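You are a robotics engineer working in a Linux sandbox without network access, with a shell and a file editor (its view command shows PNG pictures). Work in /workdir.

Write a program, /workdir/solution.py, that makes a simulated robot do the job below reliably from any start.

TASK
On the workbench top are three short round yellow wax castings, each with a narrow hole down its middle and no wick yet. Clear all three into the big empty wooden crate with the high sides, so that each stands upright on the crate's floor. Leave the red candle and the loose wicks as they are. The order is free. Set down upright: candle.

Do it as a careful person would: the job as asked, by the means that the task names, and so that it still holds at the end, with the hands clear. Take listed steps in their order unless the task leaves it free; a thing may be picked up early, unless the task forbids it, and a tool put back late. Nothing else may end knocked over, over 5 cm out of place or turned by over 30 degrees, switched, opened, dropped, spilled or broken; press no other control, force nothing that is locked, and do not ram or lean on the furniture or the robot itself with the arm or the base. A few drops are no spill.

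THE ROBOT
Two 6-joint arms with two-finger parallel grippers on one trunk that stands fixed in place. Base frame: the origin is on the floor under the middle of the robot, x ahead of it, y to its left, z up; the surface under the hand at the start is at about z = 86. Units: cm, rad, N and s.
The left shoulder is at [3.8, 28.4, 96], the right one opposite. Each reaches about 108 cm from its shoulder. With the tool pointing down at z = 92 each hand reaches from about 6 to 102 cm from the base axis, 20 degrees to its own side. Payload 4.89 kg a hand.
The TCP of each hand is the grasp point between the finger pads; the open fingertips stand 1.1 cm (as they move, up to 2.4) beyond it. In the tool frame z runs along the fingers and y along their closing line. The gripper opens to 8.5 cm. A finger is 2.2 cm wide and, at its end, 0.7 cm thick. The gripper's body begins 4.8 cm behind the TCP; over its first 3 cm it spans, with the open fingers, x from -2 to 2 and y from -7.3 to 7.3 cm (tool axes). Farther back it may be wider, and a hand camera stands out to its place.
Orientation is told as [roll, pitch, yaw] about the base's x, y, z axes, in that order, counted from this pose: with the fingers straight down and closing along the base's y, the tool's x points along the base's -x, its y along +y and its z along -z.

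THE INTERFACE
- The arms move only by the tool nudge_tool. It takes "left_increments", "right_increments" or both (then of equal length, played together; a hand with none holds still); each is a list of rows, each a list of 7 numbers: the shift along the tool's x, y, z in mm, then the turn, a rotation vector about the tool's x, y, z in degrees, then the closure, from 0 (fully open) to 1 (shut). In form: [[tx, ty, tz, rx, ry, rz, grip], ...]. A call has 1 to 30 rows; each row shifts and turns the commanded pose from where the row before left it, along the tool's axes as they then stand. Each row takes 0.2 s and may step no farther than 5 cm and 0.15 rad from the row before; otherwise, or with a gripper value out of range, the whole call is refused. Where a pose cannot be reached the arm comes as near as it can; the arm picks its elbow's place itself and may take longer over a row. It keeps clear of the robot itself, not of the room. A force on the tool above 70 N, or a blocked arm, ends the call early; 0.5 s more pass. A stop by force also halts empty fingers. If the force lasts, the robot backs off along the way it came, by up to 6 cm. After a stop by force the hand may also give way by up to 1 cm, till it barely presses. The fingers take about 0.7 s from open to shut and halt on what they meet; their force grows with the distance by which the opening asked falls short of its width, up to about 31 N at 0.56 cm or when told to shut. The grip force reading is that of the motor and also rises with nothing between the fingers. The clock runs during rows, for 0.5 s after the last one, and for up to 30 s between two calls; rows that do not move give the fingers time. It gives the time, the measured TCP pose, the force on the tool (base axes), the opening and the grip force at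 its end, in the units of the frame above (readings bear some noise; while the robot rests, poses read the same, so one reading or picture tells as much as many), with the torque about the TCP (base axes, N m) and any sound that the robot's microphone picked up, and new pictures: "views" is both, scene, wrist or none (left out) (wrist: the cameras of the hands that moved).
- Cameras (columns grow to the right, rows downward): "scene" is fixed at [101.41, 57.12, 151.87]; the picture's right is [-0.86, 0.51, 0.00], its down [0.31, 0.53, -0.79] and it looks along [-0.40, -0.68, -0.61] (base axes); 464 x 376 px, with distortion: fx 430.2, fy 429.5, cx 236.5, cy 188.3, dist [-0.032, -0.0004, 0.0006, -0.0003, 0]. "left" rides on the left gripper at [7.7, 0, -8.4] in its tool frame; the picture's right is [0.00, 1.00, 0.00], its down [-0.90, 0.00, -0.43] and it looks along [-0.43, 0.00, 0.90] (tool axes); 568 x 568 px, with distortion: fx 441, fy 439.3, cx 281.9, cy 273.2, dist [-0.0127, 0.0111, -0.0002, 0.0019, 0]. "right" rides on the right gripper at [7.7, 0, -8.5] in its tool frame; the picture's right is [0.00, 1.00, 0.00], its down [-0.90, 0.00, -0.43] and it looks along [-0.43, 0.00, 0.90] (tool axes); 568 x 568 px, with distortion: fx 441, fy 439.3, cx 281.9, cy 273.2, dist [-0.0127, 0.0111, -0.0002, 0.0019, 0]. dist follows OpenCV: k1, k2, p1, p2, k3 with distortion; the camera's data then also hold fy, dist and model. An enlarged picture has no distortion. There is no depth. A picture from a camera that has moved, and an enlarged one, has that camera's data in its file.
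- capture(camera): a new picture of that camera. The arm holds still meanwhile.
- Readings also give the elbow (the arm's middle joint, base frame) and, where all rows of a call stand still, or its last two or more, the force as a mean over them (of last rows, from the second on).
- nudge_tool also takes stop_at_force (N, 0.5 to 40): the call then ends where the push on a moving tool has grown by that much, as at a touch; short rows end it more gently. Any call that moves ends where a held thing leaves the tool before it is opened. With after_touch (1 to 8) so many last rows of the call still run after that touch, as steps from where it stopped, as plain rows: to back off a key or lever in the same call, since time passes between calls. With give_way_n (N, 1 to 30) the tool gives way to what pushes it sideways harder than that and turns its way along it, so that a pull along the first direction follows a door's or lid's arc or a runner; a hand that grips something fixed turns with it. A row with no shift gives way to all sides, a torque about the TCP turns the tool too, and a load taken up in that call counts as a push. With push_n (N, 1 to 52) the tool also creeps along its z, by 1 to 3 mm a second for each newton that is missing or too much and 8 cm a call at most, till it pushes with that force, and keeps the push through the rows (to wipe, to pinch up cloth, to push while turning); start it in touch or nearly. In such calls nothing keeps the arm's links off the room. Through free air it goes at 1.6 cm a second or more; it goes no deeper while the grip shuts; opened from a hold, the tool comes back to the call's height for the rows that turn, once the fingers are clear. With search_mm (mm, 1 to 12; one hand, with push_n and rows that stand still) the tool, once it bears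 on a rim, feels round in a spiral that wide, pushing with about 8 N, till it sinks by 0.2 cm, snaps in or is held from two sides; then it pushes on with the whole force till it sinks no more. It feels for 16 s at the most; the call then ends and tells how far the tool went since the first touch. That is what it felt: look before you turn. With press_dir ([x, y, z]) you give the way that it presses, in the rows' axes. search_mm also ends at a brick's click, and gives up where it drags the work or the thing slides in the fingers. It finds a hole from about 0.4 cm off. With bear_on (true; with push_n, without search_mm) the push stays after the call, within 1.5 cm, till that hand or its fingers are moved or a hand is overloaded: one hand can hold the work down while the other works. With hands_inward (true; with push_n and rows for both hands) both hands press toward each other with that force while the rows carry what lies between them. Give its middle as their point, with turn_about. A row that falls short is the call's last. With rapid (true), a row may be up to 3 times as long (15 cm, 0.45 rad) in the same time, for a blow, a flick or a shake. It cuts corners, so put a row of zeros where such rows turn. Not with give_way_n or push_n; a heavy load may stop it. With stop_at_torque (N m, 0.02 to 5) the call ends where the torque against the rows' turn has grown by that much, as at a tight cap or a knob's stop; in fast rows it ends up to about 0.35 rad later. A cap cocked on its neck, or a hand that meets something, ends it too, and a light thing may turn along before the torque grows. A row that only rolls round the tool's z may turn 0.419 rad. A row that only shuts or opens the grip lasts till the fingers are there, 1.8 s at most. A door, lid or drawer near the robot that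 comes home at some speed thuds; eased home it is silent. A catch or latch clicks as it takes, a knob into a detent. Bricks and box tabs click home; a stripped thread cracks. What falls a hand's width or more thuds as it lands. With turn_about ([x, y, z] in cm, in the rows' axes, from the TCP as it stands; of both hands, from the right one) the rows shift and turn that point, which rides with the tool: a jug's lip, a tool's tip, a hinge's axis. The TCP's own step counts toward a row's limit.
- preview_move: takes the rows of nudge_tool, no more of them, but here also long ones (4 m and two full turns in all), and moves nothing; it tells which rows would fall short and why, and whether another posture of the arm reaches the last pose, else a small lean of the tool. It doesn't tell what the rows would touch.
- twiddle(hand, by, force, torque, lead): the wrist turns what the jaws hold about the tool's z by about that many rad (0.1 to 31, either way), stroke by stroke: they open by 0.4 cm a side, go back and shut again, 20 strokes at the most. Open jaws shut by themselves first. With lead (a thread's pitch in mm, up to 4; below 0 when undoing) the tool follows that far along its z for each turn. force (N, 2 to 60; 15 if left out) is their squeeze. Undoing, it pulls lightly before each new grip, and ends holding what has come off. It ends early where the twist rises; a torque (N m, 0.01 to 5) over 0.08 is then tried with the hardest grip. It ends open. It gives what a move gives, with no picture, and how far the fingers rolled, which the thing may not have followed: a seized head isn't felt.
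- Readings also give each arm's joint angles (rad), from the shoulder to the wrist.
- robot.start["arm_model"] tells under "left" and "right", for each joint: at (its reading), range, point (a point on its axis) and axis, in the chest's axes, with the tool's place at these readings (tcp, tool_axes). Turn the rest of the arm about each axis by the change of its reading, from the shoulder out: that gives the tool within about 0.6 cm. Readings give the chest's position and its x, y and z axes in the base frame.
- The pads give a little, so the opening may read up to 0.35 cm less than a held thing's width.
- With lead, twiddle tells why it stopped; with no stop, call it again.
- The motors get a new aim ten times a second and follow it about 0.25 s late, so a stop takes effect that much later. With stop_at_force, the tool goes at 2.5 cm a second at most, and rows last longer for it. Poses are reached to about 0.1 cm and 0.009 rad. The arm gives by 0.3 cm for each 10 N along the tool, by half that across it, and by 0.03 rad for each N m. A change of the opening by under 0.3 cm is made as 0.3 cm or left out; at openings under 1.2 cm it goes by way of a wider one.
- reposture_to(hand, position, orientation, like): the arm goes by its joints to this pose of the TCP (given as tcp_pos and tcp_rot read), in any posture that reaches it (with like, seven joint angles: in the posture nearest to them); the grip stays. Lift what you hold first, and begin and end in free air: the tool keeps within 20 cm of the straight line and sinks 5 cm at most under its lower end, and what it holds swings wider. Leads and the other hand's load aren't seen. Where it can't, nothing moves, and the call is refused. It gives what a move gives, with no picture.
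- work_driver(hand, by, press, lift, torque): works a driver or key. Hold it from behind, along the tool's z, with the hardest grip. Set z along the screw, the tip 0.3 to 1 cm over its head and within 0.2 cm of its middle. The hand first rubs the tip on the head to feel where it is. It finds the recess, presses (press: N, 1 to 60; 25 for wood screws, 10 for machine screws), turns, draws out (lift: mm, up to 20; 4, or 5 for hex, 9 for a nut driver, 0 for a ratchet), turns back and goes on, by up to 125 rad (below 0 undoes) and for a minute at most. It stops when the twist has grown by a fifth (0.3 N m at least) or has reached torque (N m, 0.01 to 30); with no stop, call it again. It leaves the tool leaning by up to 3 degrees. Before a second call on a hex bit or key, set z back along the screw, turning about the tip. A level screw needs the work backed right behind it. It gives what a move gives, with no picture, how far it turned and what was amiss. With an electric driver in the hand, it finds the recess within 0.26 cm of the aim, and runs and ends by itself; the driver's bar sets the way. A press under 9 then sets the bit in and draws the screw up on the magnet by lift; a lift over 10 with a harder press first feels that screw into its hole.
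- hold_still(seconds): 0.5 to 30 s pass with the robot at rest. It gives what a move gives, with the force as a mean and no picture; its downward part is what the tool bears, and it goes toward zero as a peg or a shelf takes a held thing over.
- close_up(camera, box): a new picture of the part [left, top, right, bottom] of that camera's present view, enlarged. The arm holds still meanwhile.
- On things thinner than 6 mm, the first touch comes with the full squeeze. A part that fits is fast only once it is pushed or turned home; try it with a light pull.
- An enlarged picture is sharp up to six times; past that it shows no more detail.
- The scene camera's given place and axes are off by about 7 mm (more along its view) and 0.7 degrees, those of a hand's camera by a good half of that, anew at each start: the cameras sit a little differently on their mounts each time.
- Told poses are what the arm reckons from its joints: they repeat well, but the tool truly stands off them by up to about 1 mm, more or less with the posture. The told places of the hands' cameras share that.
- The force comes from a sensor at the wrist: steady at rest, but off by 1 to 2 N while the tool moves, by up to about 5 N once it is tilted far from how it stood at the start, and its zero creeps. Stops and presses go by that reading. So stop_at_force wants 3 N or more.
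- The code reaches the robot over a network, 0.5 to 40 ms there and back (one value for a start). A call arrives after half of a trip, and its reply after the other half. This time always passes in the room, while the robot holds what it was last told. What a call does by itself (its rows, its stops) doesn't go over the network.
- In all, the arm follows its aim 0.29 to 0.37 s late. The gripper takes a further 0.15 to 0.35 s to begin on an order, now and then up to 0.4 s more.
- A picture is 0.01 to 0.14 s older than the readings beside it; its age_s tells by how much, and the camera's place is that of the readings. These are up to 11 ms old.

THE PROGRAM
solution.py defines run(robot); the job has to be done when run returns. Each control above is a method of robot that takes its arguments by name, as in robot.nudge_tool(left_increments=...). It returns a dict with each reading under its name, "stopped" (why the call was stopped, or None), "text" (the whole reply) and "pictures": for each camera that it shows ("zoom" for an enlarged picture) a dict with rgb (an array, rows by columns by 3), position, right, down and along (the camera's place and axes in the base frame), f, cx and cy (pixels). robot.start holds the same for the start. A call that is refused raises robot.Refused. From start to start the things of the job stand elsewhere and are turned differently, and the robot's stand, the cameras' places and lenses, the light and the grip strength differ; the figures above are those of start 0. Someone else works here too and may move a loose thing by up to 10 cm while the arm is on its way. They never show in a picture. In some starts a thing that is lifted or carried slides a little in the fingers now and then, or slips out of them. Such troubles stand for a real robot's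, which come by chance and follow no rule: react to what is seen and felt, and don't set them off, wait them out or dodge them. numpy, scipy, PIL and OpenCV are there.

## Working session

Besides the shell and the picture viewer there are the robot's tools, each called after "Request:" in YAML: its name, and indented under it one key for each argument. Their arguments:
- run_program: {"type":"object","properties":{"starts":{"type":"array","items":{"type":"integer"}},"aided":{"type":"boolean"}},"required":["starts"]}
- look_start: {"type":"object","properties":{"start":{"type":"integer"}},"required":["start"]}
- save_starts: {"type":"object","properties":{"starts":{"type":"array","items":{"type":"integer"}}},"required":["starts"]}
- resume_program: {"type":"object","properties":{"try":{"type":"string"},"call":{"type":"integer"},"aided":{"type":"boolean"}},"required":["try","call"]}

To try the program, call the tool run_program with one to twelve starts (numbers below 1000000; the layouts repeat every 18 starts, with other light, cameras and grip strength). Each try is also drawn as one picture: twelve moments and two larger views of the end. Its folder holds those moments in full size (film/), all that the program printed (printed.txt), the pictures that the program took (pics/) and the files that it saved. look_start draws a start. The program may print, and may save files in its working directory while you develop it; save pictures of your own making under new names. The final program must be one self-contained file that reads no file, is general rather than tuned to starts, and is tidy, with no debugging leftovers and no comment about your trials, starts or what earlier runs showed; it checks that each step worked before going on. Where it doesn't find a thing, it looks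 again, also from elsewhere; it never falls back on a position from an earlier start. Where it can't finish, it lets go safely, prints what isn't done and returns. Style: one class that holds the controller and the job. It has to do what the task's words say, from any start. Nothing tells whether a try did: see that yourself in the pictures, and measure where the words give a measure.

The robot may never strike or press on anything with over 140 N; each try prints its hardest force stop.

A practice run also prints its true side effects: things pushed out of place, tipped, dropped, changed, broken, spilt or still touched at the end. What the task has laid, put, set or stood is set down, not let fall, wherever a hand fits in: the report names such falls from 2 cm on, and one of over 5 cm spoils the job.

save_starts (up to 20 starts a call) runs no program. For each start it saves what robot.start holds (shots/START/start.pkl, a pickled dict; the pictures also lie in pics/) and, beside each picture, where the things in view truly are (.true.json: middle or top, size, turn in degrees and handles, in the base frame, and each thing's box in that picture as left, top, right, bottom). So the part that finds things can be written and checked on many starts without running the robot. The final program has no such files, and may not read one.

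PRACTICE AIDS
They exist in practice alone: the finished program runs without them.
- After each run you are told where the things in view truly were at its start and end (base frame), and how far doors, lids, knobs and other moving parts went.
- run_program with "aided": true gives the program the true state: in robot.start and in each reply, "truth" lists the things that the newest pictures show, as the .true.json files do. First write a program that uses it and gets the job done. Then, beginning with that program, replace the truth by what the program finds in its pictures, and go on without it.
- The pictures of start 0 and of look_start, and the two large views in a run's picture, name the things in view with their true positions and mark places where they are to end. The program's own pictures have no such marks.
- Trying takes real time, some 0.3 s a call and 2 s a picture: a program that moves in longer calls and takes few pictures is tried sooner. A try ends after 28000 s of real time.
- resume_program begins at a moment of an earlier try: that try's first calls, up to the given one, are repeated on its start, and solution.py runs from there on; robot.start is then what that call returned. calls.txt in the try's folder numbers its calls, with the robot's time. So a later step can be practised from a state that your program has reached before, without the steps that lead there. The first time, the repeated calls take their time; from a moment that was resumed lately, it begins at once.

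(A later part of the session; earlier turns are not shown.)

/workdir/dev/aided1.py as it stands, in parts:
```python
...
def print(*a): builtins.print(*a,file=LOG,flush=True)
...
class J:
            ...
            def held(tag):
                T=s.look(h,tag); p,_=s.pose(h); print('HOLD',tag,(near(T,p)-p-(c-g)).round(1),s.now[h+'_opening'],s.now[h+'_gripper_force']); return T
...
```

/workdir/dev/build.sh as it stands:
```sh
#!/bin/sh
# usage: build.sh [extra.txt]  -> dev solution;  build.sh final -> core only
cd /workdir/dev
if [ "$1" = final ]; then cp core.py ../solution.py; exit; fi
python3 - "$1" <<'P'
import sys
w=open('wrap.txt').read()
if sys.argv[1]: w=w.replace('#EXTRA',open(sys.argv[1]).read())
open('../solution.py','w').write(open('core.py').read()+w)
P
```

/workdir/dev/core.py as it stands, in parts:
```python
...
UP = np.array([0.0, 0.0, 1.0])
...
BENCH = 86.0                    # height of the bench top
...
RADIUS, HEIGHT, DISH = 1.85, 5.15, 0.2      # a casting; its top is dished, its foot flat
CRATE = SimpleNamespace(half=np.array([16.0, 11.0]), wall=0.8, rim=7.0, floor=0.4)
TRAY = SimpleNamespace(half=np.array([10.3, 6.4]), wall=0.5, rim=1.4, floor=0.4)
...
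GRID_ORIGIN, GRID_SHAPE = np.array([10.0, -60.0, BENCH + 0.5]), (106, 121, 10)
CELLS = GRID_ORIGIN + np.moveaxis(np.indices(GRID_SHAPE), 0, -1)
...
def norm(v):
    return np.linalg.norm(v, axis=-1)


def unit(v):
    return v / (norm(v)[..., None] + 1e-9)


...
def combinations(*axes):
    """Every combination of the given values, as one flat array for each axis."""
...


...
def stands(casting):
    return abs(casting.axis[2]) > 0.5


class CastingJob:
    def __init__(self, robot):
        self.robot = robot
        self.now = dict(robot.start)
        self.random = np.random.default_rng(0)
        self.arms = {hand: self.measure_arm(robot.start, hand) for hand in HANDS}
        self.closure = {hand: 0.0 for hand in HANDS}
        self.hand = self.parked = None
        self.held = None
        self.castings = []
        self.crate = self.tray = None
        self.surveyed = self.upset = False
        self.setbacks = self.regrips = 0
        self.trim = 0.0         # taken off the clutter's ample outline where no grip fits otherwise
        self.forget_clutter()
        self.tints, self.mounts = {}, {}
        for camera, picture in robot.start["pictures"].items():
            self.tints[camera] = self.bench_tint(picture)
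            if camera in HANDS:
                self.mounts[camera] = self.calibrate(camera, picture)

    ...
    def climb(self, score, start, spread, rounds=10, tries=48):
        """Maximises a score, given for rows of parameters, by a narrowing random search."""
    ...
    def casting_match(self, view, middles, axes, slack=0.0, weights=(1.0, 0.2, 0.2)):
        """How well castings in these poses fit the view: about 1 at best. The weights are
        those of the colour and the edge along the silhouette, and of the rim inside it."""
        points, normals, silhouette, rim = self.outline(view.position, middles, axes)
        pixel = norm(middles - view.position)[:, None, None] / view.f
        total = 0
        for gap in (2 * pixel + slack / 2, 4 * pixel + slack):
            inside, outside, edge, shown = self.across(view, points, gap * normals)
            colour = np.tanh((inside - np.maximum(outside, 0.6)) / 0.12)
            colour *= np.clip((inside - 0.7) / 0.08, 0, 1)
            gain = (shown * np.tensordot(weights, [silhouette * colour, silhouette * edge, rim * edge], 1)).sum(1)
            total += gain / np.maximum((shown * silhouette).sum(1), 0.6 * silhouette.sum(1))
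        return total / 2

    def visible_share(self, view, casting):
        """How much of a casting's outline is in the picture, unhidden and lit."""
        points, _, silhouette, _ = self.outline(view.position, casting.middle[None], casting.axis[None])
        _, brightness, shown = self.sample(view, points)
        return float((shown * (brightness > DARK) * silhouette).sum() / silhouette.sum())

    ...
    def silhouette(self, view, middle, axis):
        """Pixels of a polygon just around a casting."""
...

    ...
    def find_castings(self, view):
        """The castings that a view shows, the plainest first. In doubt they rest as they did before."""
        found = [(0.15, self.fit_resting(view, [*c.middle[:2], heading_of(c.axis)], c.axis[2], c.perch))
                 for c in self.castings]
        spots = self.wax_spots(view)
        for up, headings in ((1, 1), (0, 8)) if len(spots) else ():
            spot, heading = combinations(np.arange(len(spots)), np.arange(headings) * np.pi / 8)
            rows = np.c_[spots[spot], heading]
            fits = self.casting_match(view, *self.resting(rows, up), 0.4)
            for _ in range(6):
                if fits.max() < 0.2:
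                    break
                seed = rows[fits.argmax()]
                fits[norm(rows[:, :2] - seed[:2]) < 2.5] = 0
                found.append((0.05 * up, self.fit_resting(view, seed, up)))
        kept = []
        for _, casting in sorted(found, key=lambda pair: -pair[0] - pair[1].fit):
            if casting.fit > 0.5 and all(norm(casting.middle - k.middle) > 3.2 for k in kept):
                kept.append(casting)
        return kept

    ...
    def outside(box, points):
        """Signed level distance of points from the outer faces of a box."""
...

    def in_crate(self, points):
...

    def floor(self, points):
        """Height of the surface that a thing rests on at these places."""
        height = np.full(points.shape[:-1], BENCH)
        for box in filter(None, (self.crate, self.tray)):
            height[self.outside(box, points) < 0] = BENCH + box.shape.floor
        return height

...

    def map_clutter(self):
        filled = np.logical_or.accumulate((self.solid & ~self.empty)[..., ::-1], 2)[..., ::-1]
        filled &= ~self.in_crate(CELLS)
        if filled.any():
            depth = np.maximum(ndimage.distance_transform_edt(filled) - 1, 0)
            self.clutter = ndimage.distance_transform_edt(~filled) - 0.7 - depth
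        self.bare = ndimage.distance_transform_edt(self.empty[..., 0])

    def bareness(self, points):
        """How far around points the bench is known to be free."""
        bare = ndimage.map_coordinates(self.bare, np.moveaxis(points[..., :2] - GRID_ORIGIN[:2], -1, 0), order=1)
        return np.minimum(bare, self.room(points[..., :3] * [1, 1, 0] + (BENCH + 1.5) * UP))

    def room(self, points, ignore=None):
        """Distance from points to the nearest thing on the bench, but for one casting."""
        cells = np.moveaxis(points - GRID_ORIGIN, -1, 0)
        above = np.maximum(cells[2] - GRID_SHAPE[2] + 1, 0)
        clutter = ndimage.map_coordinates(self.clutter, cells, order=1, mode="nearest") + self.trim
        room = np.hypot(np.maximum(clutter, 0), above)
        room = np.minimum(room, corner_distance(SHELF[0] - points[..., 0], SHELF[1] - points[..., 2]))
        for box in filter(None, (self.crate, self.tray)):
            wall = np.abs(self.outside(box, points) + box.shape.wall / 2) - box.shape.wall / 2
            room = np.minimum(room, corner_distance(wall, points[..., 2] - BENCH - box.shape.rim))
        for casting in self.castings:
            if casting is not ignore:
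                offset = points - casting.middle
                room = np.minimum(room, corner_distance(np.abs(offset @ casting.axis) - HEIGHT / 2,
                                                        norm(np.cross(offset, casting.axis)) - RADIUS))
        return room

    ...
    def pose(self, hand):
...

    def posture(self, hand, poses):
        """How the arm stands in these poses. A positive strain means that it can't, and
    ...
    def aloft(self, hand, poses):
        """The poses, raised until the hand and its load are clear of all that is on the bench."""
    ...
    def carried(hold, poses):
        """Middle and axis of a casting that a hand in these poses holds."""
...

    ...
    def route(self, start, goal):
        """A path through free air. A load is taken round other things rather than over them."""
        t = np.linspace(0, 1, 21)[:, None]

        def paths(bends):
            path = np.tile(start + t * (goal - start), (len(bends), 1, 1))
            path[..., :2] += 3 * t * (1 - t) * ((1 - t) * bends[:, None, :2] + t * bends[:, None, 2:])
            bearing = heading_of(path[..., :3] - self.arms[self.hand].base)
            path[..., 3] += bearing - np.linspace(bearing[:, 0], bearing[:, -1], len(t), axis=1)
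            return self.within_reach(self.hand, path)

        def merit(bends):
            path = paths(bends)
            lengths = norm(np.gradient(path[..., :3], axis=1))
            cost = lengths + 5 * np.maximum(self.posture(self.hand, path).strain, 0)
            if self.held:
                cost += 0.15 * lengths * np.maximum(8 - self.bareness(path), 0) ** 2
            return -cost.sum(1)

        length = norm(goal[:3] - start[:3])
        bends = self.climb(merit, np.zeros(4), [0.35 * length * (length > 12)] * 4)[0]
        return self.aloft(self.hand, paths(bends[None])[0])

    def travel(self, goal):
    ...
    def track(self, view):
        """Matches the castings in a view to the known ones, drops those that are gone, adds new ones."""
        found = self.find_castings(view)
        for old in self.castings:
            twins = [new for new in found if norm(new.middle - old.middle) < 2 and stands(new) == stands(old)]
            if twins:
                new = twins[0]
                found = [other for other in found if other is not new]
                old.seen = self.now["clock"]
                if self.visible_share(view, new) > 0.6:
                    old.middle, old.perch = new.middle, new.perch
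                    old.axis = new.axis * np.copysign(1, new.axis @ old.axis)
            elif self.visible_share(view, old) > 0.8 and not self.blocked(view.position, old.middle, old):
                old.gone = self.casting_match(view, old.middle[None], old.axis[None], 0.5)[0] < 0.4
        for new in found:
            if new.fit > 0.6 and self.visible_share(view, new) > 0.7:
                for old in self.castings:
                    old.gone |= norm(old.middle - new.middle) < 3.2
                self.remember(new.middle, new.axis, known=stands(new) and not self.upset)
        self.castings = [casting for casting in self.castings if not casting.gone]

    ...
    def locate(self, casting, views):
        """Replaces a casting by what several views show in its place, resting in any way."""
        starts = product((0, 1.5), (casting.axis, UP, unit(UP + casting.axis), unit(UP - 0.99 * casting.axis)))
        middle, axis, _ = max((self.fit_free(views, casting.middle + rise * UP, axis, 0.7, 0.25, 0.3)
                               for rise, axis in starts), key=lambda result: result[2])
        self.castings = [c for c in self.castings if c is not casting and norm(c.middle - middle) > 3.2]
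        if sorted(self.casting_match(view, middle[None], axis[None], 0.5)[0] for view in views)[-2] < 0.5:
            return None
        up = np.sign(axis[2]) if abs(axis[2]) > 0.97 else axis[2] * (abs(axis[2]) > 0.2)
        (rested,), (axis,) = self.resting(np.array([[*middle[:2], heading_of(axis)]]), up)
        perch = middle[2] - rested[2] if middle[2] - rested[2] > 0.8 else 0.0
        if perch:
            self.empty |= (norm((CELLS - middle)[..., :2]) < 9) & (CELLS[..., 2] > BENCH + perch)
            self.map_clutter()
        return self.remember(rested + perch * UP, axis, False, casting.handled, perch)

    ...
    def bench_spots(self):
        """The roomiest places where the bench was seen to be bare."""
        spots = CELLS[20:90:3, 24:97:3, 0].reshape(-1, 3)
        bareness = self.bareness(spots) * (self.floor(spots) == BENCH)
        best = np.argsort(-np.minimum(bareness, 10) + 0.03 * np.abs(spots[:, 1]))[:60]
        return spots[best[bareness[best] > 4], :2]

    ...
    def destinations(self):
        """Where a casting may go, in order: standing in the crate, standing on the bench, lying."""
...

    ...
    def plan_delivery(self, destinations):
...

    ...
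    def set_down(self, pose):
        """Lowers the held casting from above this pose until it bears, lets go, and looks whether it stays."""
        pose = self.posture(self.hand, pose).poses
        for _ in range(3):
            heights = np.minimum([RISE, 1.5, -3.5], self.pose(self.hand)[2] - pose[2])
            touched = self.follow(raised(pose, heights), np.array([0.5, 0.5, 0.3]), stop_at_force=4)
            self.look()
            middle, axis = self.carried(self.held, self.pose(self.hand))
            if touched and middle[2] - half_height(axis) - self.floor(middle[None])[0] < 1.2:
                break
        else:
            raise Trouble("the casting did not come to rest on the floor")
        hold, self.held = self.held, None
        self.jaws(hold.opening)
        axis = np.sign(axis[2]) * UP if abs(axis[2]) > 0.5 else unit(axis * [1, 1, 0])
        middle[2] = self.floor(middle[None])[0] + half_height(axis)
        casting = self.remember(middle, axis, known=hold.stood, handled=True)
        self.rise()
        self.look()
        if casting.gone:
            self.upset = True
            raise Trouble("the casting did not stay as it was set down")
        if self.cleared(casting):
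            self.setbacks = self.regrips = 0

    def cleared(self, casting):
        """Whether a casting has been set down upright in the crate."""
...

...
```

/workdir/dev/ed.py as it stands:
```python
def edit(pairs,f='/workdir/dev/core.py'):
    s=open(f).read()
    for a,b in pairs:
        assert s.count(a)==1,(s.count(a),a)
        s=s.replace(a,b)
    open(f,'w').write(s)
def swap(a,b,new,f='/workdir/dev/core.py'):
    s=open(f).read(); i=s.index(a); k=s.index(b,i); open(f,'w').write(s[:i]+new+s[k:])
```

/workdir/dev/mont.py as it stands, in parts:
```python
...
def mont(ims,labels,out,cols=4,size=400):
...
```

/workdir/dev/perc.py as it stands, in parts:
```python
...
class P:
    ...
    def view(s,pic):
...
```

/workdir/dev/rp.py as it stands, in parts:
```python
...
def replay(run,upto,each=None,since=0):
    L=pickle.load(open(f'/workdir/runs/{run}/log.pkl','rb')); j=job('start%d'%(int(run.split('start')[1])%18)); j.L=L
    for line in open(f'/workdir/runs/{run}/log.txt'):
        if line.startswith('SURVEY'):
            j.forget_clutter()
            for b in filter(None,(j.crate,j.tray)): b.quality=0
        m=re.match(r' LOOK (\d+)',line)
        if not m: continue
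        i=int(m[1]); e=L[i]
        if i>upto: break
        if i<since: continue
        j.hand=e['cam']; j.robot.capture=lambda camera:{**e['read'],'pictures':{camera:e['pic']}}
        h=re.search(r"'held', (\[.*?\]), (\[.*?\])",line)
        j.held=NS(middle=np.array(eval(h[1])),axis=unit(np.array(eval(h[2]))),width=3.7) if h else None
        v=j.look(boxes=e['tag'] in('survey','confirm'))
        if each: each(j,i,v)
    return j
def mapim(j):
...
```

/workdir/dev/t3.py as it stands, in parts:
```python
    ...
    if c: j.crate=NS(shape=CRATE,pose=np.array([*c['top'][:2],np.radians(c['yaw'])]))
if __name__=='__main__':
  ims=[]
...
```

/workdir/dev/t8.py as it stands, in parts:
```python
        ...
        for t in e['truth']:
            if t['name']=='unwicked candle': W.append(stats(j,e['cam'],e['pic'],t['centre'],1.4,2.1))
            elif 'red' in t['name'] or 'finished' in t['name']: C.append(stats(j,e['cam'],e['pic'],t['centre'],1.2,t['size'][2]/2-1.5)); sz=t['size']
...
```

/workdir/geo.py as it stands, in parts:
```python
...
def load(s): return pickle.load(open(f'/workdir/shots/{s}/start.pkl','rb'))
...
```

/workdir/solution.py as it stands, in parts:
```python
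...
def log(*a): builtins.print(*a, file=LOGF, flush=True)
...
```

View /workdir/m.png

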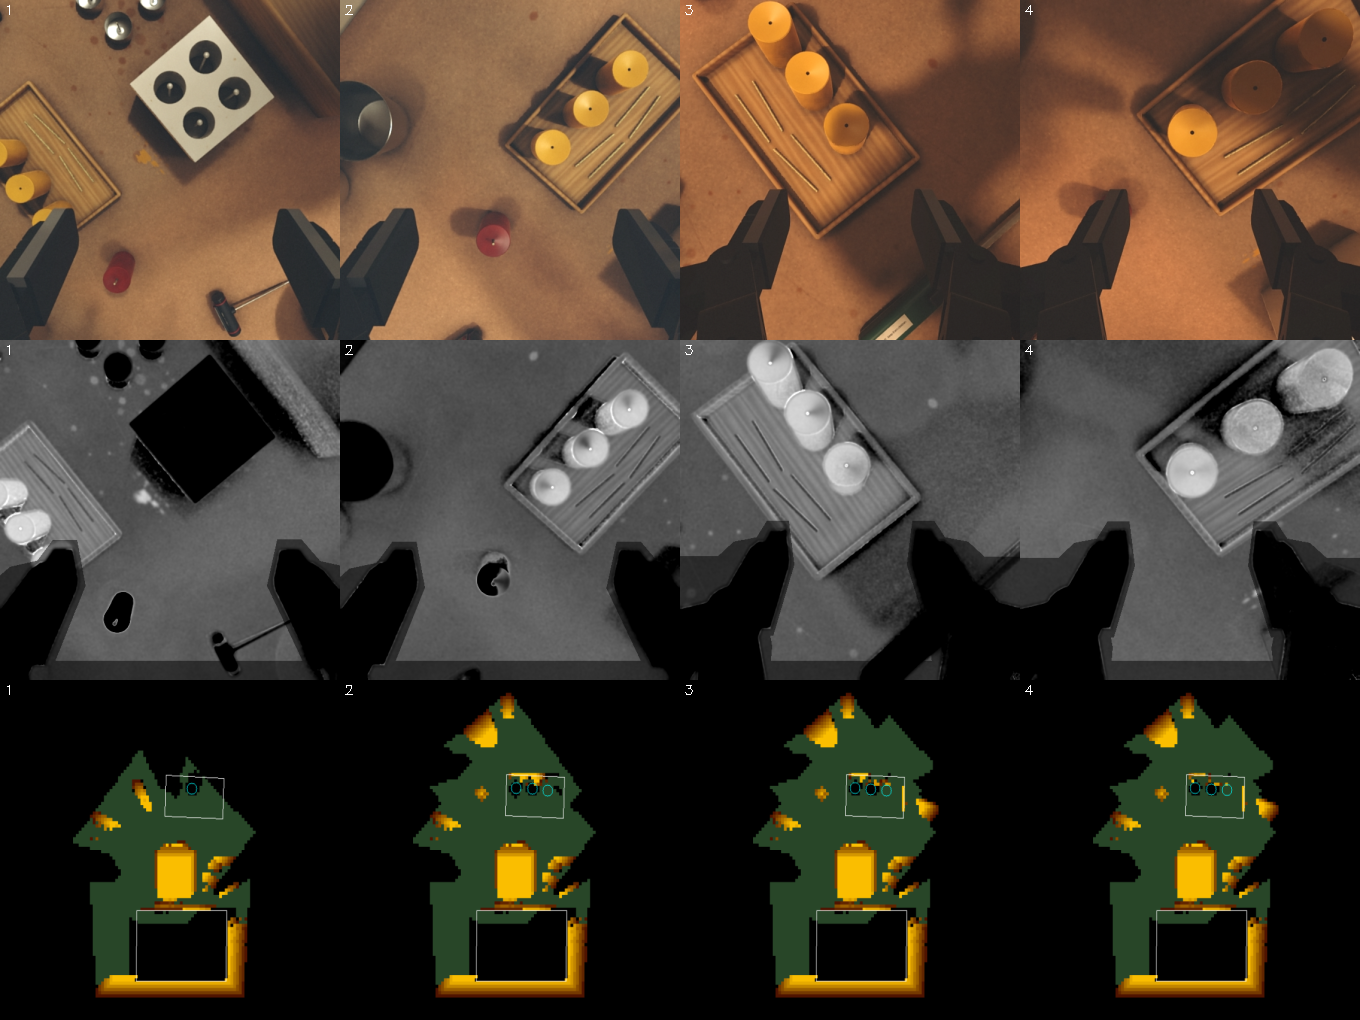

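```bash
cd /workdir/dev && nproc && cat > t18.py <<'E'
# fits of true and ghost detections
from rp import *
from multiprocessing import Pool
import warnings; warnings.simplefilter('ignore')
def one(run):
    out=[]
    def each(j,i,v):
        T=[t for t in (j.L[i]['truth'] or []) if t['name']=='unwicked candle']
        keep=j.castings; j.castings=[]
        for c in j.find_castings(v):
            d=min([norm(np.array(t['centre'])-c.middle) for t in T]+[9]); t=min(T,key=lambda t:norm(np.array(t['centre'])-c.middle)) if T else None
            ok=d<1.5 and (abs(t['tilt']-90)>45)==stands(c)
            tilt=np.degrees(np.arccos(unit(v.position-c.middle)[2]))
            out.append((run,i,ok,round(d,1),stands(c),round(c.fit,2),round(j.visible_share(v,c),2),round(tilt),round(norm(v.position-c.middle)),np.round(c.middle,1).tolist(), bool(j.in_crate(c.middle))))
        j.castings=keep
    replay(run,999,each); return out
if __name__=='__main__':
    R=sorted(d.split('/')[-1] for d in glob.glob('/workdir/runs/0[01][0189]_*'))
    with Pool(4) as p: O=sum(p.map(one,R,1),[])
    pickle.dump(O,open('/tmp/fits.pkl','wb'))
E
time OMP_NUM_THREADS=1 python3 t18.py; python3 - <<'E'
import pickle,numpy as np
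O=pickle.load(open('/tmp/fits.pkl','rb'))
for st in (True,False):
  for ok in (True,False):
    f=np.array([o[5] for o in O if o[2]==ok and o[4]==st and o[6]>.7]); print('stands',st,'ok',ok,len(f),np.round(np.percentile(f,[0,2,10,50,90,100]),2) if len(f) else '')
for o in O:
    if not o[2] and o[6]>.7 and o[5]>.6: print(o)
E
```

```text
2
stands True ok True 1202 [0.53 0.6  0.73 0.9  1.01 1.1 ]
stands True ok False 3 [0.54 0.54 0.54 0.56 0.63 0.65]
stands False ok True 195 [0.53 0.7  0.78 0.95 1.05 1.12]
stands False ok False 78 [0.5  0.51 0.54 0.62 0.74 0.83]
('010_start3', 16, np.False_, np.float64(4.7), np.False_, 0.8, 1.0, 70, 57, [89.7, -8.4, 88.2], False)
('011_start3', 14, np.False_, np.float64(4.5), np.False_, 0.83, 1.0, 70, 59, [90.8, -2.6, 88.2], False)
('011_start3', 14, np.False_, np.float64(4.3), np.False_, 0.79, 1.0, 71, 60, [91.0, 3.5, 88.2], False)
('011_start3', 14, np.False_, np.float64(8.9), np.False_, 0.67, 1.0, 72, 64, [95.5, 4.5, 87.8], False)
('011_start3', 73, np.False_, np.float64(4.1), np.False_, 0.82, 1.0, 70, 58, [90.5, -2.6, 88.2], False)
('011_start3', 73, np.False_, np.float64(7.5), np.False_, 0.65, 1.0, 71, 61, [93.8, -2.3, 87.8], False)
('011_start3', 112, np.False_, np.float64(4.3), np.False_, 0.71, 1.0, 63, 44, [31.1, -16.4, 88.2], True)
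('011_start4', 27, np.False_, np.float64(3.9), np.False_, 0.8, 1.0, 68, 51, [90.2, -15.7, 88.2], False)
('011_start4', 65, np.False_, np.float64(4.3), np.False_, 0.65, 1.0, 66, 46, [33.2, -5.3, 88.2], True)
('011_start4', 73, np.False_, np.float64(3.5), np.False_, 0.64, 1.0, 62, 41, [37.2, -26.4, 88.2], True)
('011_start4', 86, np.False_, np.float64(3.7), np.False_, 0.67, 0.82, 65, 46, [33.9, -5.1, 88.2], True)
('011_start4', 92, np.False_, np.float64(3.6), np.False_, 0.64, 1.0, 62, 41, [37.0, -26.5, 88.2], True)
('011_start4', 96, np.False_, np.float64(4.0), np.False_, 0.62, 1.0, 63, 43, [37.2, -3.0, 88.2], True)
('011_start4', 120, np.False_, np.float64(4.0), np.False_, 0.66, 1.0, 65, 45, [33.3, -7.8, 88.2], True)
('011_start4', 141, np.False_, np.float64(3.6), np.False_, 0.7, 0.98, 65, 45, [33.6, -7.2, 88.2], True)
('011_start4', 183, np.False_, np.float64(3.8), np.False_, 0.64, 1.0, 65, 45, [33.8, -7.4, 88.2], True)
('011_start4', 204, np.False_, np.float64(3.8), np.False_, 0.69, 1.0, 65, 45, [33.3, -7.9, 88.2], True)
('011_start4', 225, np.False_, np.float64(4.0), np.False_, 0.69, 1.0, 65, 45, [33.4, -7.5, 88.2], True)
('011_start4', 246, np.False_, np.float64(3.6), np.False_, 0.61, 1.0, 64, 43, [33.6, -23.3, 88.2], True)
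('011_start4', 267, np.False_, np.float64(3.6), np.False_, 0.68, 1.0, 65, 45, [33.4, -8.1, 88.2], True)
('011_start4', 267, np.False_, np.float64(3.4), np.False_, 0.61, 1.0, 64, 43, [33.8, -23.3, 88.2], True)
('011_start4', 288, np.False_, np.float64(3.4), np.False_, 0.7, 1.0, 65, 45, [33.8, -8.1, 88.2], True)
('011_start4', 309, np.False_, np.float64(4.5), np.False_, 0.63, 1.0, 65, 46, [32.8, -7.4, 88.2], True)
('011_start4', 317, np.False_, np.float64(3.8), np.False_, 0.7, 1.0, 65, 45, [33.4, -7.7, 88.2], True)
('011_start4', 338, np.False_, np.float64(3.5), np.False_, 0.65, 1.0, 65, 45, [33.8, -7.7, 88.2], True)
('011_start4', 359, np.False_, np.float64(4.0), np.False_, 0.7, 1.0, 65, 45, [33.4, -7.9, 88.2], True)
('011_start4', 380, np.False_, np.float64(3.5), np.False_, 0.67, 1.0, 65, 45, [33.9, -7.7, 88.2], True)
('011_start4', 401, np.False_, np.float64(4.1), np.False_, 0.65, 1.0, 65, 45, [33.2, -8.0, 88.2], True)
('011_start4', 422, np.False_, np.float64(3.3), np.False_, 0.65, 1.0, 65, 45, [34.0, -8.0, 88.2], True)
('011_start4', 464, np.False_, np.float64(4.0), np.False_, 0.75, 0.95, 65, 46, [33.3, -7.1, 88.2], True)
('011_start4', 485, np.False_, np.float64(4.2), np.False_, 0.61, 1.0, 65, 45, [33.2, -7.5, 88.2], True)
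('011_start4', 506, np.False_, np.float64(4.1), np.False_, 0.67, 1.0, 65, 46, [33.2, -7.2, 88.2], True)
('011_start4', 527, np.False_, np.float64(3.4), np.False_, 0.69, 1.0, 65, 45, [33.7, -7.4, 88.2], True)
('011_start4', 527, np.False_, np.float64(3.6), np.False_, 0.62, 1.0, 64, 43, [33.6, -23.4, 88.2], True)
('011_start7', 11, np.False_, np.float64(1.8), np.False_, 0.68, 1.0, 39, 27, [89.7, 3.1, 88.2], False)
('011_start7', 13, np.False_, np.float64(1.8), np.False_, 0.64, 1.0, 41, 26, [88.4, 4.5, 88.2], False)
('011_start7', 13, np.False_, np.float64(4.7), np.False_, 0.62, 0.96, 57, 36, [92.9, 17.5, 87.8], False)
('011_start7', 15, np.False_, np.float64(1.8), np.False_, 0.71, 1.0, 38, 26, [89.4, 2.6, 88.2], False)
('011_start7', 21, np.False_, np.float64(2.8), np.False_, 0.74, 0.92, 58, 37, [88.6, 1.0, 88.2], False)
('011_start7', 59, np.False_, np.float64(4.2), np.True_, 0.65, 1.0, 63, 39, [42.2, -3.2, 89.0], True)
('011_start7', 59, np.False_, np.float64(4.2), np.False_, 0.67, 1.0, 66, 47, [42.9, 5.1, 88.2], True)
('011_start7', 85, np.False_, np.float64(5.0), np.False_, 0.72, 1.0, 69, 53, [41.3, 5.8, 88.2], True)
('011_start7', 85, np.False_, np.float64(4.0), np.False_, 0.68, 1.0, 66, 45, [40.7, -2.4, 88.2], True)
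('011_start9', 22, np.False_, np.float64(4.9), np.False_, 0.83, 1.0, 71, 58, [84.7, -11.1, 88.2], False)
('011_start9', 22, np.False_, np.float64(4.5), np.False_, 0.8, 1.0, 69, 54, [85.2, -4.8, 88.2], False)
('011_start9', 46, np.False_, np.float64(3.9), np.False_, 0.68, 0.82, 62, 42, [84.4, -4.9, 88.2], False)
real	4m24.996s
user	7m8.588s
sys	0m33.089s
```

```bash
cd /workdir/dev && cp core.py core_011.py && python3 - <<'E'
from ed import *
edit([
# no division by zero
("""            gain = (shown * np.tensordot(weights, [silhouette * colour, silhouette * edge, rim * edge], 1)).sum(1)
            total += gain / np.maximum((shown * silhouette).sum(1), 0.6 * silhouette.sum(1))
""","""            gain = np.tensordot(weights, [silhouette * colour, silhouette * edge, rim * edge], 1)
            length = np.maximum((shown * silhouette).sum(1), 0.6 * silhouette.sum(1) + 1e-9)
            total += (shown * gain).sum(1) / length
"""),
("""        \"\"\"How much of a casting's outline is in the picture, unhidden and lit.\"\"\"
""","""        \"\"\"How much of a casting's outline is in the picture, unhidden, lit and seen from above.\"\"\"
        if unit(view.position - casting.middle)[2] < 0.58:
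            return 0.0
"""),
("""        filled &= ~self.in_crate(CELLS)
""","""        for box in filter(None, (self.crate, self.tray)):
            filled &= self.outside(box, CELLS) > 1
"""),
("""        self.castings = [c for c in self.castings if c is not casting and norm(c.middle - middle) > 3.2]
        if sorted(self.casting_match(view, middle[None], axis[None], 0.5)[0] for view in views)[-2] < 0.5:
            return None
""","""        self.castings = [c for c in self.castings
                         if c is not casting and (c.known or norm(c.middle - middle) > SAME)]
        fits = sorted(self.casting_match(view, middle[None], axis[None], 0.5)[0] for view in views)
        if fits[-2] < 0.5 or any(norm(c.middle - middle) < SAME for c in self.castings):
            return None
"""),
("all(norm(casting.middle - k.middle) > 3.2 for k in kept)","all(norm(casting.middle - k.middle) > SAME for k in kept)"),
("old.gone |= norm(old.middle - new.middle) < 3.2","old.gone |= norm(old.middle - new.middle) < SAME"),
("""CRATE = SimpleNamespace(""","""SAME = 3.2                      # two castings can't have their middles this near
CRATE = SimpleNamespace("""),
("""        if self.cleared(casting):
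            self.setbacks = self.regrips = 0
""","""        if sum(map(self.cleared, self.castings)) > self.progress:
            self.progress += 1
            self.setbacks = self.regrips = 0
"""),
("        self.setbacks = self.regrips = 0\n        self.trim","        self.progress = self.setbacks = self.regrips = 0\n        self.trim"),
])
E
cat > t19.py <<'E'
# routes with a load, drawn on the clutter map
from rp import *
import warnings
def states(run):
    lines=open(f'/workdir/runs/{run}/log.txt').read().split('\n'); out=[]
    for k,l in enumerate(lines):
        if l.startswith('DELIVER'):
            look=next((x for x in lines[k:k+5] if x.startswith(' LOOK')),None)
            if look and 'held' in look: out.append(int(look.split()[1]))
    return out
def snap(run):
    I=states(run); S=[]
    def each(j,i,v):
        if i in I: S.append(pickle.dumps({k:x for k,x in vars(j).items() if k not in('robot','L')}))
    replay(run,max(I),each); pickle.dump(S,open(f'/tmp/snap_{run}.pkl','wb'))
if __name__=='__main__':
    from multiprocessing import Pool
    with Pool(2) as p: p.map(snap,sys.argv[1:],1)
E
time OMP_NUM_THREADS=1 python3 t19.py 008_start0 008_start5 008_start8 008_start16 009_start1 009_start2 009_start5 009_start17
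cat > t20.py <<'E'
from rp import *
ims=[];names=[]
P=lambda p:(568-(p[1]+60.5)*568/121,568-(p[0]-9.5)*568/106)
for run in sys.argv[1:]:
    S=pickle.load(open(f'/tmp/snap_{run}.pkl','rb')); im=None; paths=[]; txt=[]
    for s in S:
        j=CastingJob.__new__(CastingJob); vars(j).update(pickle.loads(s)); j.map_clutter()
        if im is None: im=np.ascontiguousarray(mapim(j))
        t=time.time(); goal=j.aloft(j.hand,j.plan_delivery(j.destinations())); goal=j.posture(j.hand,goal).poses; t1=time.time()
        path=j.route(j.pose(j.hand),goal)
        m,_=j.carried(j.held,path)
        cv2.polylines(im,[np.array([P(p) for p in m]).astype(np.int32)],False,(80,200,255) if j.hand=='left' else (255,90,200),2)
        txt.append('%s strain %.1f len %.0f %.1fs %.1fs'%(j.hand,j.posture(j.hand,path).strain.max(),norm(np.diff(path[:,:3],axis=0)).sum(),t1-t,time.time()-t1))
    print(run,txt); ims.append(im[40:540,70:500]); names.append(run)
mont(ims,names,'/workdir/m.png',4,380)
E
python3 t20.py 008_start0 008_start5 008_start8 008_start16 009_start1 009_start2 009_start5 009_start17
```

```text
real	0m37.565s
user	1m4.946s
sys	0m4.177s
Traceback (most recent call last):
  File "/workdir/dev/t20.py", line 9, in <module>
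    t=time.time(); goal=j.aloft(j.hand,j.plan_delivery(j.destinations())); goal=j.posture(j.hand,goal).poses; t1=time.time()
                                       ~~~~~~~~~~~~~~~^^^^^^^^^^^^^^^^^^
  File "/workdir/dev/core.py", line 977, in plan_delivery
    pose = self.plan_put(self.hand, self.held, spots, upright)
  File "/workdir/dev/core.py", line 912, in plan_put
    leeway = self.leeway(hand, poses, [hold.width, hold.opening])
                                                   ^^^^^^^^^^^^
AttributeError: 'types.SimpleNamespace' object has no attribute 'opening'
```

View /workdir/m.png

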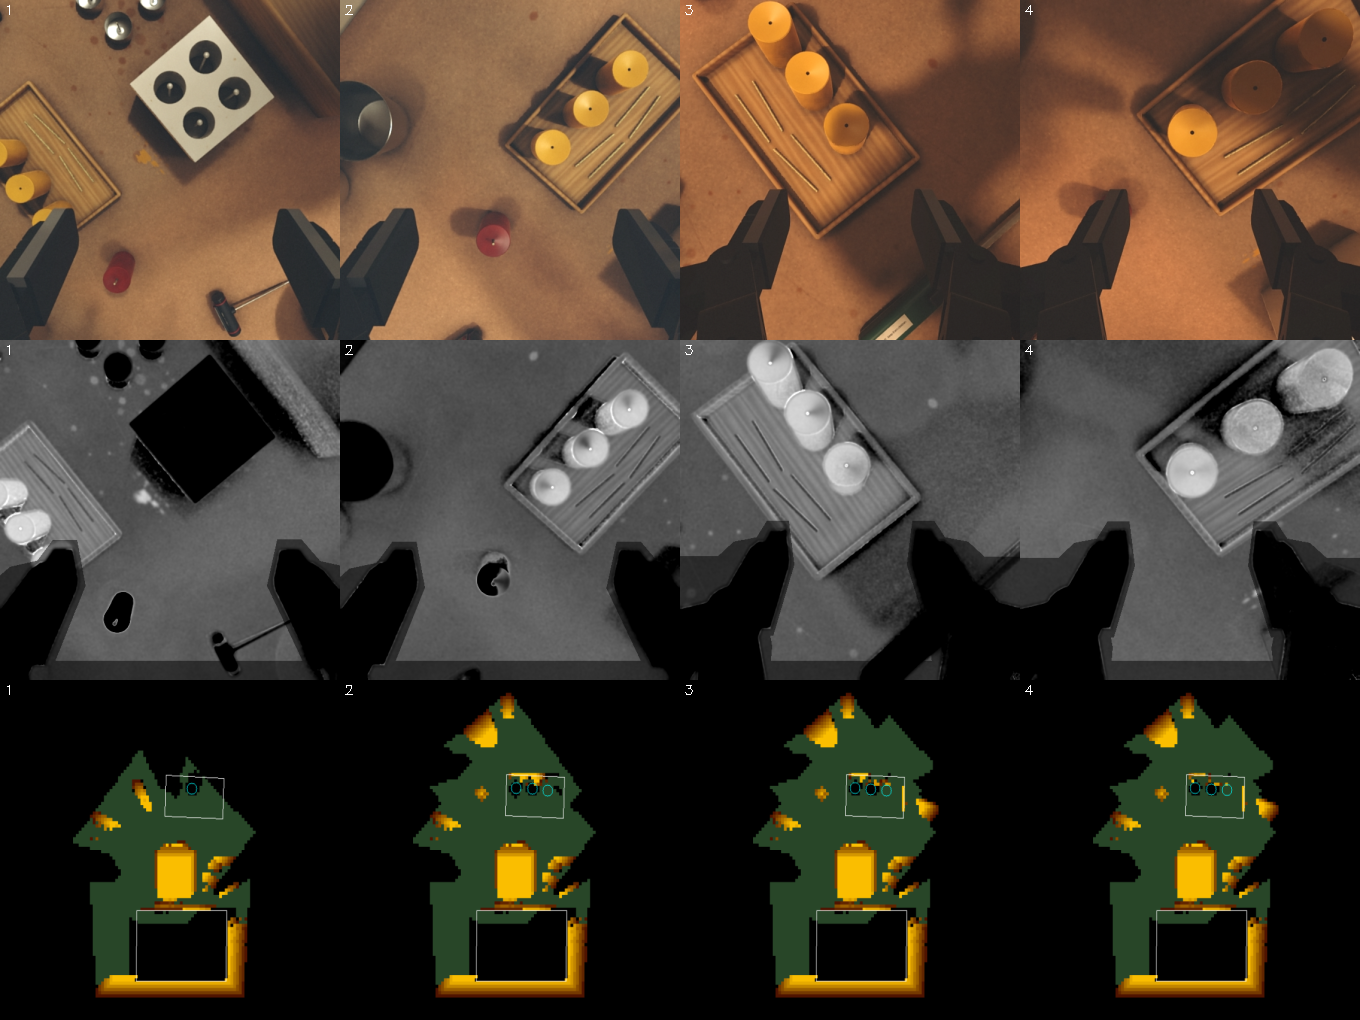

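```bash
cd /workdir/dev && sed -i 's/j.map_clutter()$/j.map_clutter(); j.held.opening=5.8; j.held.origin=j.pose(j.hand)[:2]/' t20.py && python3 t20.py 008_start0 008_start5 008_start8 008_start16 009_start1 009_start2 009_start5 009_start17
```

```text
008_start0 ['left strain -0.1 len 54 0.3s 0.0s', 'right strain -0.1 len 58 0.2s 0.0s', 'right strain -0.1 len 59 0.2s 0.0s', 'left strain -0.2 len 59 0.2s 0.0s']
008_start5 ['left strain -1.5 len 51 0.1s 0.0s', 'left strain -0.7 len 56 0.1s 0.0s', 'left strain -1.1 len 56 0.1s 0.0s', 'left strain -2.4 len 53 0.1s 0.0s', 'right strain -6.3 len 57 0.1s 0.0s', 'right strain -4.9 len 53 0.1s 0.0s']
008_start8 ['left strain -4.7 len 55 0.4s 0.0s', 'left strain -3.2 len 49 0.2s 0.0s', 'left strain -1.7 len 47 0.2s 0.0s']
008_start16 ['right strain -6.4 len 58 0.2s 0.0s', 'right strain -4.3 len 59 0.2s 0.0s', 'right strain -2.0 len 52 0.2s 0.0s', 'right strain -5.9 len 57 0.1s 0.0s']
009_start1 ['right strain -0.1 len 46 0.3s 0.0s', 'right strain -7.9 len 48 0.3s 0.0s', 'right strain -5.6 len 61 0.2s 0.0s']
009_start2 ['left strain -0.5 len 57 0.2s 0.0s', 'left strain -0.1 len 48 0.2s 0.0s', 'left strain -0.9 len 47 0.2s 0.0s']
009_start5 ['left strain -0.4 len 51 0.2s 0.0s', 'left strain -1.0 len 56 0.1s 0.0s', 'left strain -0.1 len 48 0.1s 0.0s']
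009_start17 ['left strain -4.0 len 56 0.3s 0.0s', 'left strain -0.1 len 54 0.2s 0.1s', 'left strain -6.8 len 54 0.2s 0.0s']
```

View /workdir/m.png

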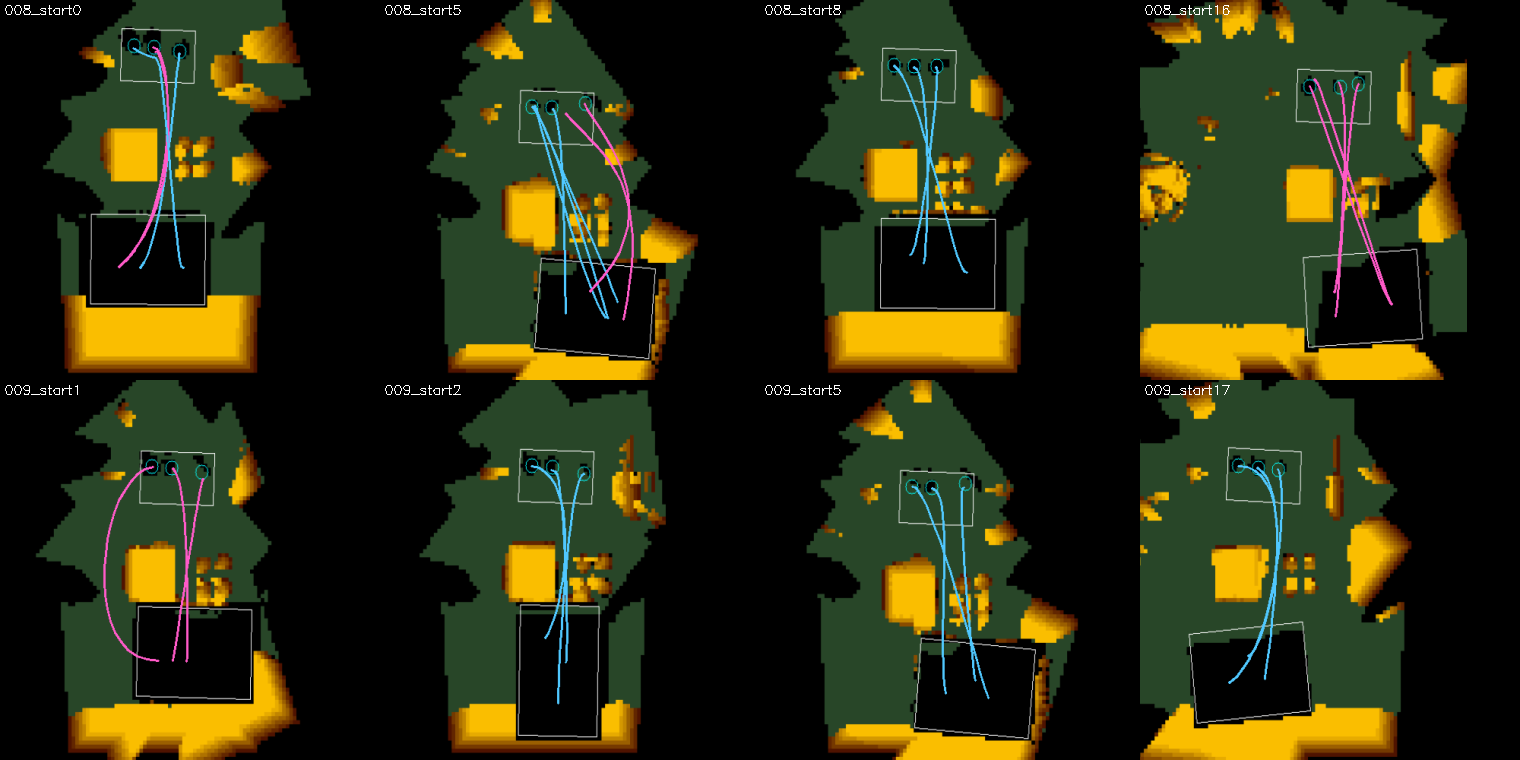

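```bash
cd /workdir/dev && python3 - <<'E'
from ed import *
swap("    def map_clutter(self):","    def room(self",'''    def map_clutter(self):
        boxed = np.zeros(GRID_SHAPE, bool)
        for box in filter(None, (self.crate, self.tray)):
            boxed |= self.outside(box, CELLS) < 1
        filled = np.logical_or.accumulate((self.solid & ~self.empty & ~boxed)[..., ::-1], 2)[..., ::-1]
        if filled.any():
            depth = np.maximum(ndimage.distance_transform_edt(filled) - 1, 0)
            self.clutter = ndimage.distance_transform_edt(~filled) - 0.7 - depth
        seen = ndimage.binary_closing((self.empty | boxed)[..., 0], iterations=4)
        self.bare = np.minimum(ndimage.distance_transform_edt(seen) + 3, self.clutter[..., 0]) - 5 * ~seen

    def bareness(self, points):
        """How far around points the bench was seen to be free of clutter."""
        cells = np.moveaxis(points[..., :2] - GRID_ORIGIN[:2], -1, 0)
        return ndimage.map_coordinates(self.bare, cells, order=1)

''')
edit([("""                cost += 0.15 * lengths * np.maximum(8 - self.bareness(path), 0) ** 2
            return -cost.sum(1)

        length = norm(goal[:3] - start[:3])
        bends = self.climb(merit, np.zeros(4), [0.35 * length * (length > 12)] * 4)[0]
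        return self.aloft(self.hand, paths(bends[None])[0])
""","""                cost += 0.2 * lengths * np.maximum(8 - self.bareness(path), 0) ** 2
            return -cost.sum(1)

        length = norm(goal[:2] - start[:2]) * (norm(goal[:2] - start[:2]) > 12)
        coarse = length * np.stack(combinations(*[np.linspace(-0.8, 0.8, 5)] * 4), -1)
        bends = self.climb(merit, coarse[merit(coarse).argmax()], [0.15 * length] * 4)[0]
        return self.aloft(self.hand, paths(bends[None])[0])
"""),
("t = np.linspace(0, 1, 21)[:, None]","t = np.linspace(0, 1, 31)[:, None]"),
("""        bareness = self.bareness(spots) * (self.floor(spots) == BENCH)
""","""        bareness = np.minimum(self.bareness(spots), self.room(spots + UP)) * (self.floor(spots) == BENCH)
"""),
])
E
python3 t20.py 008_start0 008_start5 008_start8 008_start16 009_start1 009_start2 009_start5 009_start17
```

```text
008_start0 ['left strain -0.1 len 75 0.3s 0.1s', 'right strain -0.1 len 67 0.3s 0.1s', 'right strain -0.1 len 67 0.2s 0.1s', 'left strain -0.2 len 76 0.2s 0.1s']
008_start5 ['left strain -3.1 len 77 0.1s 0.1s', 'left strain -1.1 len 86 0.1s 0.1s', 'left strain -1.1 len 82 0.1s 0.1s', 'left strain -1.8 len 81 0.1s 0.1s', 'right strain -0.0 len 90 0.1s 0.1s', 'right strain 0.4 len 82 0.1s 0.1s']
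008_start8 ['left strain -4.7 len 75 0.3s 0.1s', 'left strain -3.2 len 68 0.2s 0.1s', 'left strain -1.7 len 69 0.2s 0.1s']
008_start16 ['right strain -6.9 len 83 0.2s 0.1s', 'right strain -4.8 len 85 0.2s 0.1s', 'right strain -2.0 len 74 0.2s 0.1s', 'right strain -6.0 len 83 0.1s 0.1s']
009_start1 ['right strain -0.1 len 73 0.3s 0.1s', 'right strain -8.1 len 72 0.2s 0.1s', 'right strain -6.2 len 61 0.2s 0.1s']
009_start2 ['left strain -0.5 len 83 0.2s 0.1s', 'left strain -0.1 len 71 0.2s 0.1s', 'left strain -2.0 len 60 0.1s 0.1s']
009_start5 ['left strain -3.1 len 77 0.1s 0.1s', 'left strain -1.0 len 86 0.1s 0.1s', 'left strain -0.1 len 48 0.1s 0.1s']
009_start17 ['left strain -4.0 len 70 0.2s 0.1s', 'left strain -0.1 len 73 0.2s 0.1s', 'left strain -5.3 len 62 0.1s 0.1s']
```

View /workdir/m.png

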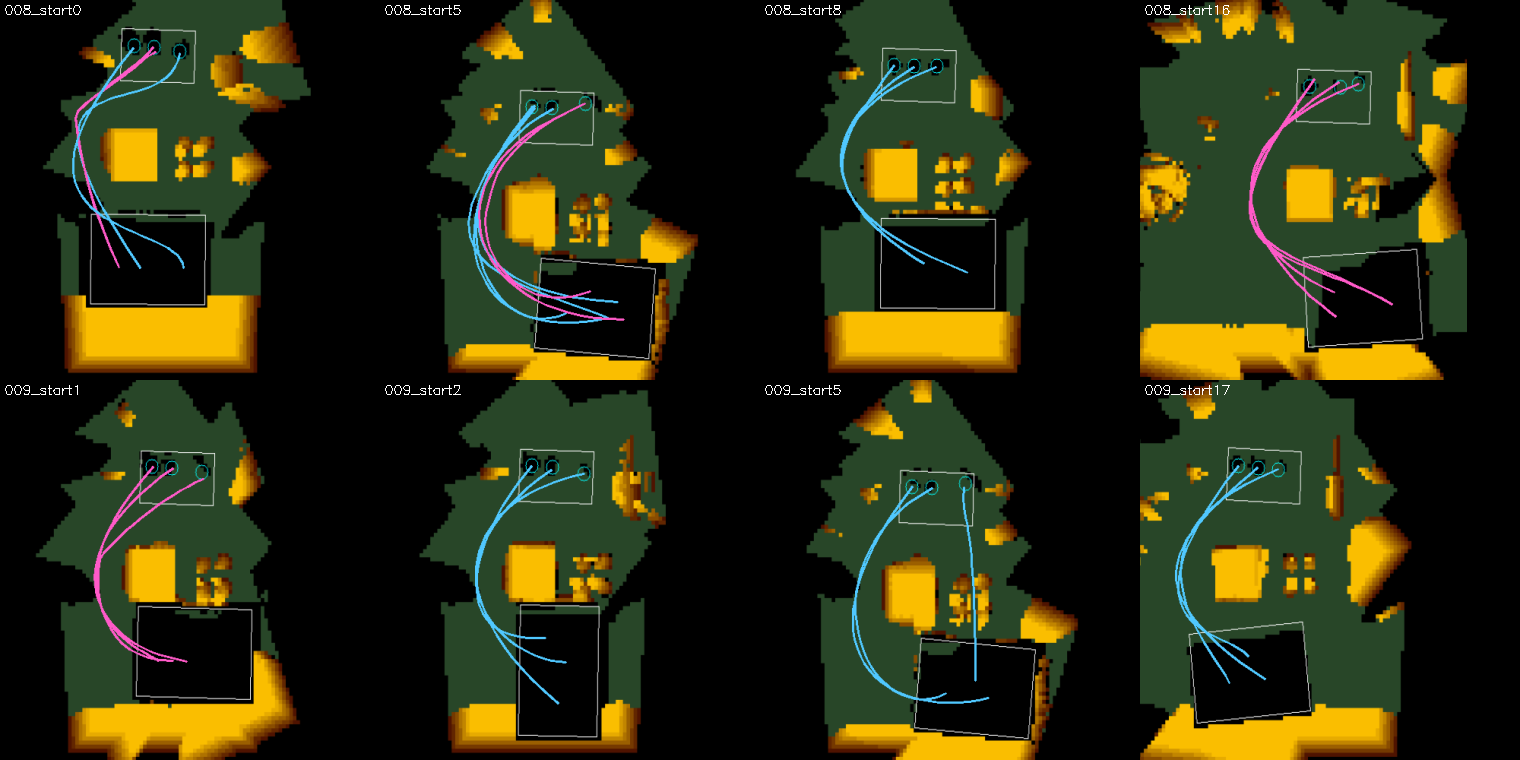

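```bash
cd /workdir/dev && python3 - <<'E'
from rp import *
S=pickle.load(open('/tmp/snap_009_start5.pkl','rb'))
for s in S:
    j=CastingJob.__new__(CastingJob); vars(j).update(pickle.loads(s)); j.map_clutter(); j.held.opening=5.8; j.held.origin=j.pose(j.hand)[:2]
    goal=j.posture(j.hand,j.aloft(j.hand,j.plan_delivery(j.destinations()))).poses
    path=j.route(j.pose(j.hand),goal); print(j.hand,np.round(j.pose(j.hand),1),np.round(goal,1)); print(np.round(j.bareness(path))); print(np.round(j.posture(j.hand,path).strain))
E
```

```text
left [ 81.3  -2.9 100.8  -2.4   0.5] [ 31.1  -6.8 100.3  -1.    0.6]
[14. 11.  9.  7.  6.  7.  6.  6.  5.  5.  4.  6.  7.  7.  7.  8.  9. 10.
 11. 11. 10.  9.  8.  7.  7.  6.  6.  7.  7.  8.  9.]
[ -3.  -6.  -8. -10. -12. -14. -16. -18. -19. -21. -22. -23. -21. -19.
 -17. -15. -14. -12. -11.  -9.  -8.  -7.  -6.  -5.  -5.  -5.  -5.  -6.
  -6.  -7.  -7.]
left [ 81.7   2.8 101.3  -2.6   0.5] [ 30.1 -18.6 101.   -0.3   0.6]
[10.  6.  6.  7.  5.  5.  5.  5.  6.  7.  8.  9. 10. 11. 11. 12. 12. 11.
  9.  8.  7.  6.  6.  6.  7.  7.  8.  8.  9.  9. 10.]
[ -8. -12. -15. -18. -20. -23. -23. -21. -19. -17. -16. -15. -13. -12.
 -11. -10. -10.  -9.  -9.  -8.  -8.  -7.  -7.  -6.  -6.  -5.  -5.  -5.
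  -5.  -3.  -1.]
left [ 81.8 -11.4 101.2   1.4   0.6] [ 34.2 -14.6 101.3   1.7   0.7]
[ 8.  8.  8.  8.  8.  8.  8.  8.  8.  8.  8.  7.  7.  7.  7.  7.  7.  6.
  6.  6.  4.  3.  1.  0.  1.  0.  0.  1.  4.  7. 11.]
[ -0.  -1.  -2.  -4.  -5.  -5.  -6.  -7.  -8.  -9.  -9. -10. -11. -12.
 -12. -13. -14. -15. -15. -15. -14. -14. -13. -12. -11. -11. -10.  -9.
  -9.  -6.  -2.]
```

```bash
cd /workdir/dev && python3 - <<'E'
from ed import *
edit([("cost += 0.2 * lengths * np.maximum(8 - self.bareness(path), 0) ** 2","cost += 0.06 * lengths * np.maximum(8 - self.bareness(path), 0) ** 3"),
("cost = lengths + 5 * np.maximum(self.posture(self.hand, path).strain, 0)","cost = lengths + 40 * np.maximum(self.posture(self.hand, path).strain, 0)")])
E
python3 t20.py 008_start0 008_start5 008_start8 008_start16 009_start1 009_start2 009_start5 009_start17; ./build.sh x_drop.txt
```

```text
008_start0 ['left strain -0.1 len 75 0.3s 0.1s', 'right strain -0.1 len 67 0.2s 0.1s', 'right strain -0.1 len 67 0.2s 0.1s', 'left strain -0.2 len 77 0.2s 0.1s']
008_start5 ['left strain -3.1 len 77 0.1s 0.1s', 'left strain -1.1 len 85 0.1s 0.1s', 'left strain -1.1 len 82 0.1s 0.1s', 'left strain -2.4 len 80 0.1s 0.1s', 'right strain -0.1 len 89 0.1s 0.1s', 'right strain -0.0 len 81 0.1s 0.1s']
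008_start8 ['left strain -4.7 len 75 0.3s 0.1s', 'left strain -3.2 len 68 0.2s 0.1s', 'left strain -1.7 len 69 0.2s 0.1s']
008_start16 ['right strain -6.9 len 82 0.2s 0.1s', 'right strain -4.8 len 83 0.2s 0.1s', 'right strain -2.0 len 73 0.2s 0.1s', 'right strain -6.0 len 82 0.1s 0.1s']
009_start1 ['right strain -0.1 len 72 0.3s 0.1s', 'right strain -8.1 len 71 0.2s 0.1s', 'right strain -6.2 len 60 0.2s 0.1s']
009_start2 ['left strain -0.5 len 82 0.2s 0.1s', 'left strain -0.1 len 70 0.2s 0.1s', 'left strain -2.0 len 61 0.1s 0.1s']
009_start5 ['left strain -3.1 len 77 0.1s 0.1s', 'left strain -1.0 len 85 0.1s 0.1s', 'left strain 0.0 len 88 0.1s 0.1s']
009_start17 ['left strain -4.0 len 70 0.2s 0.1s', 'left strain -0.1 len 72 0.2s 0.1s', 'left strain -5.5 len 62 0.1s 0.1s']
```

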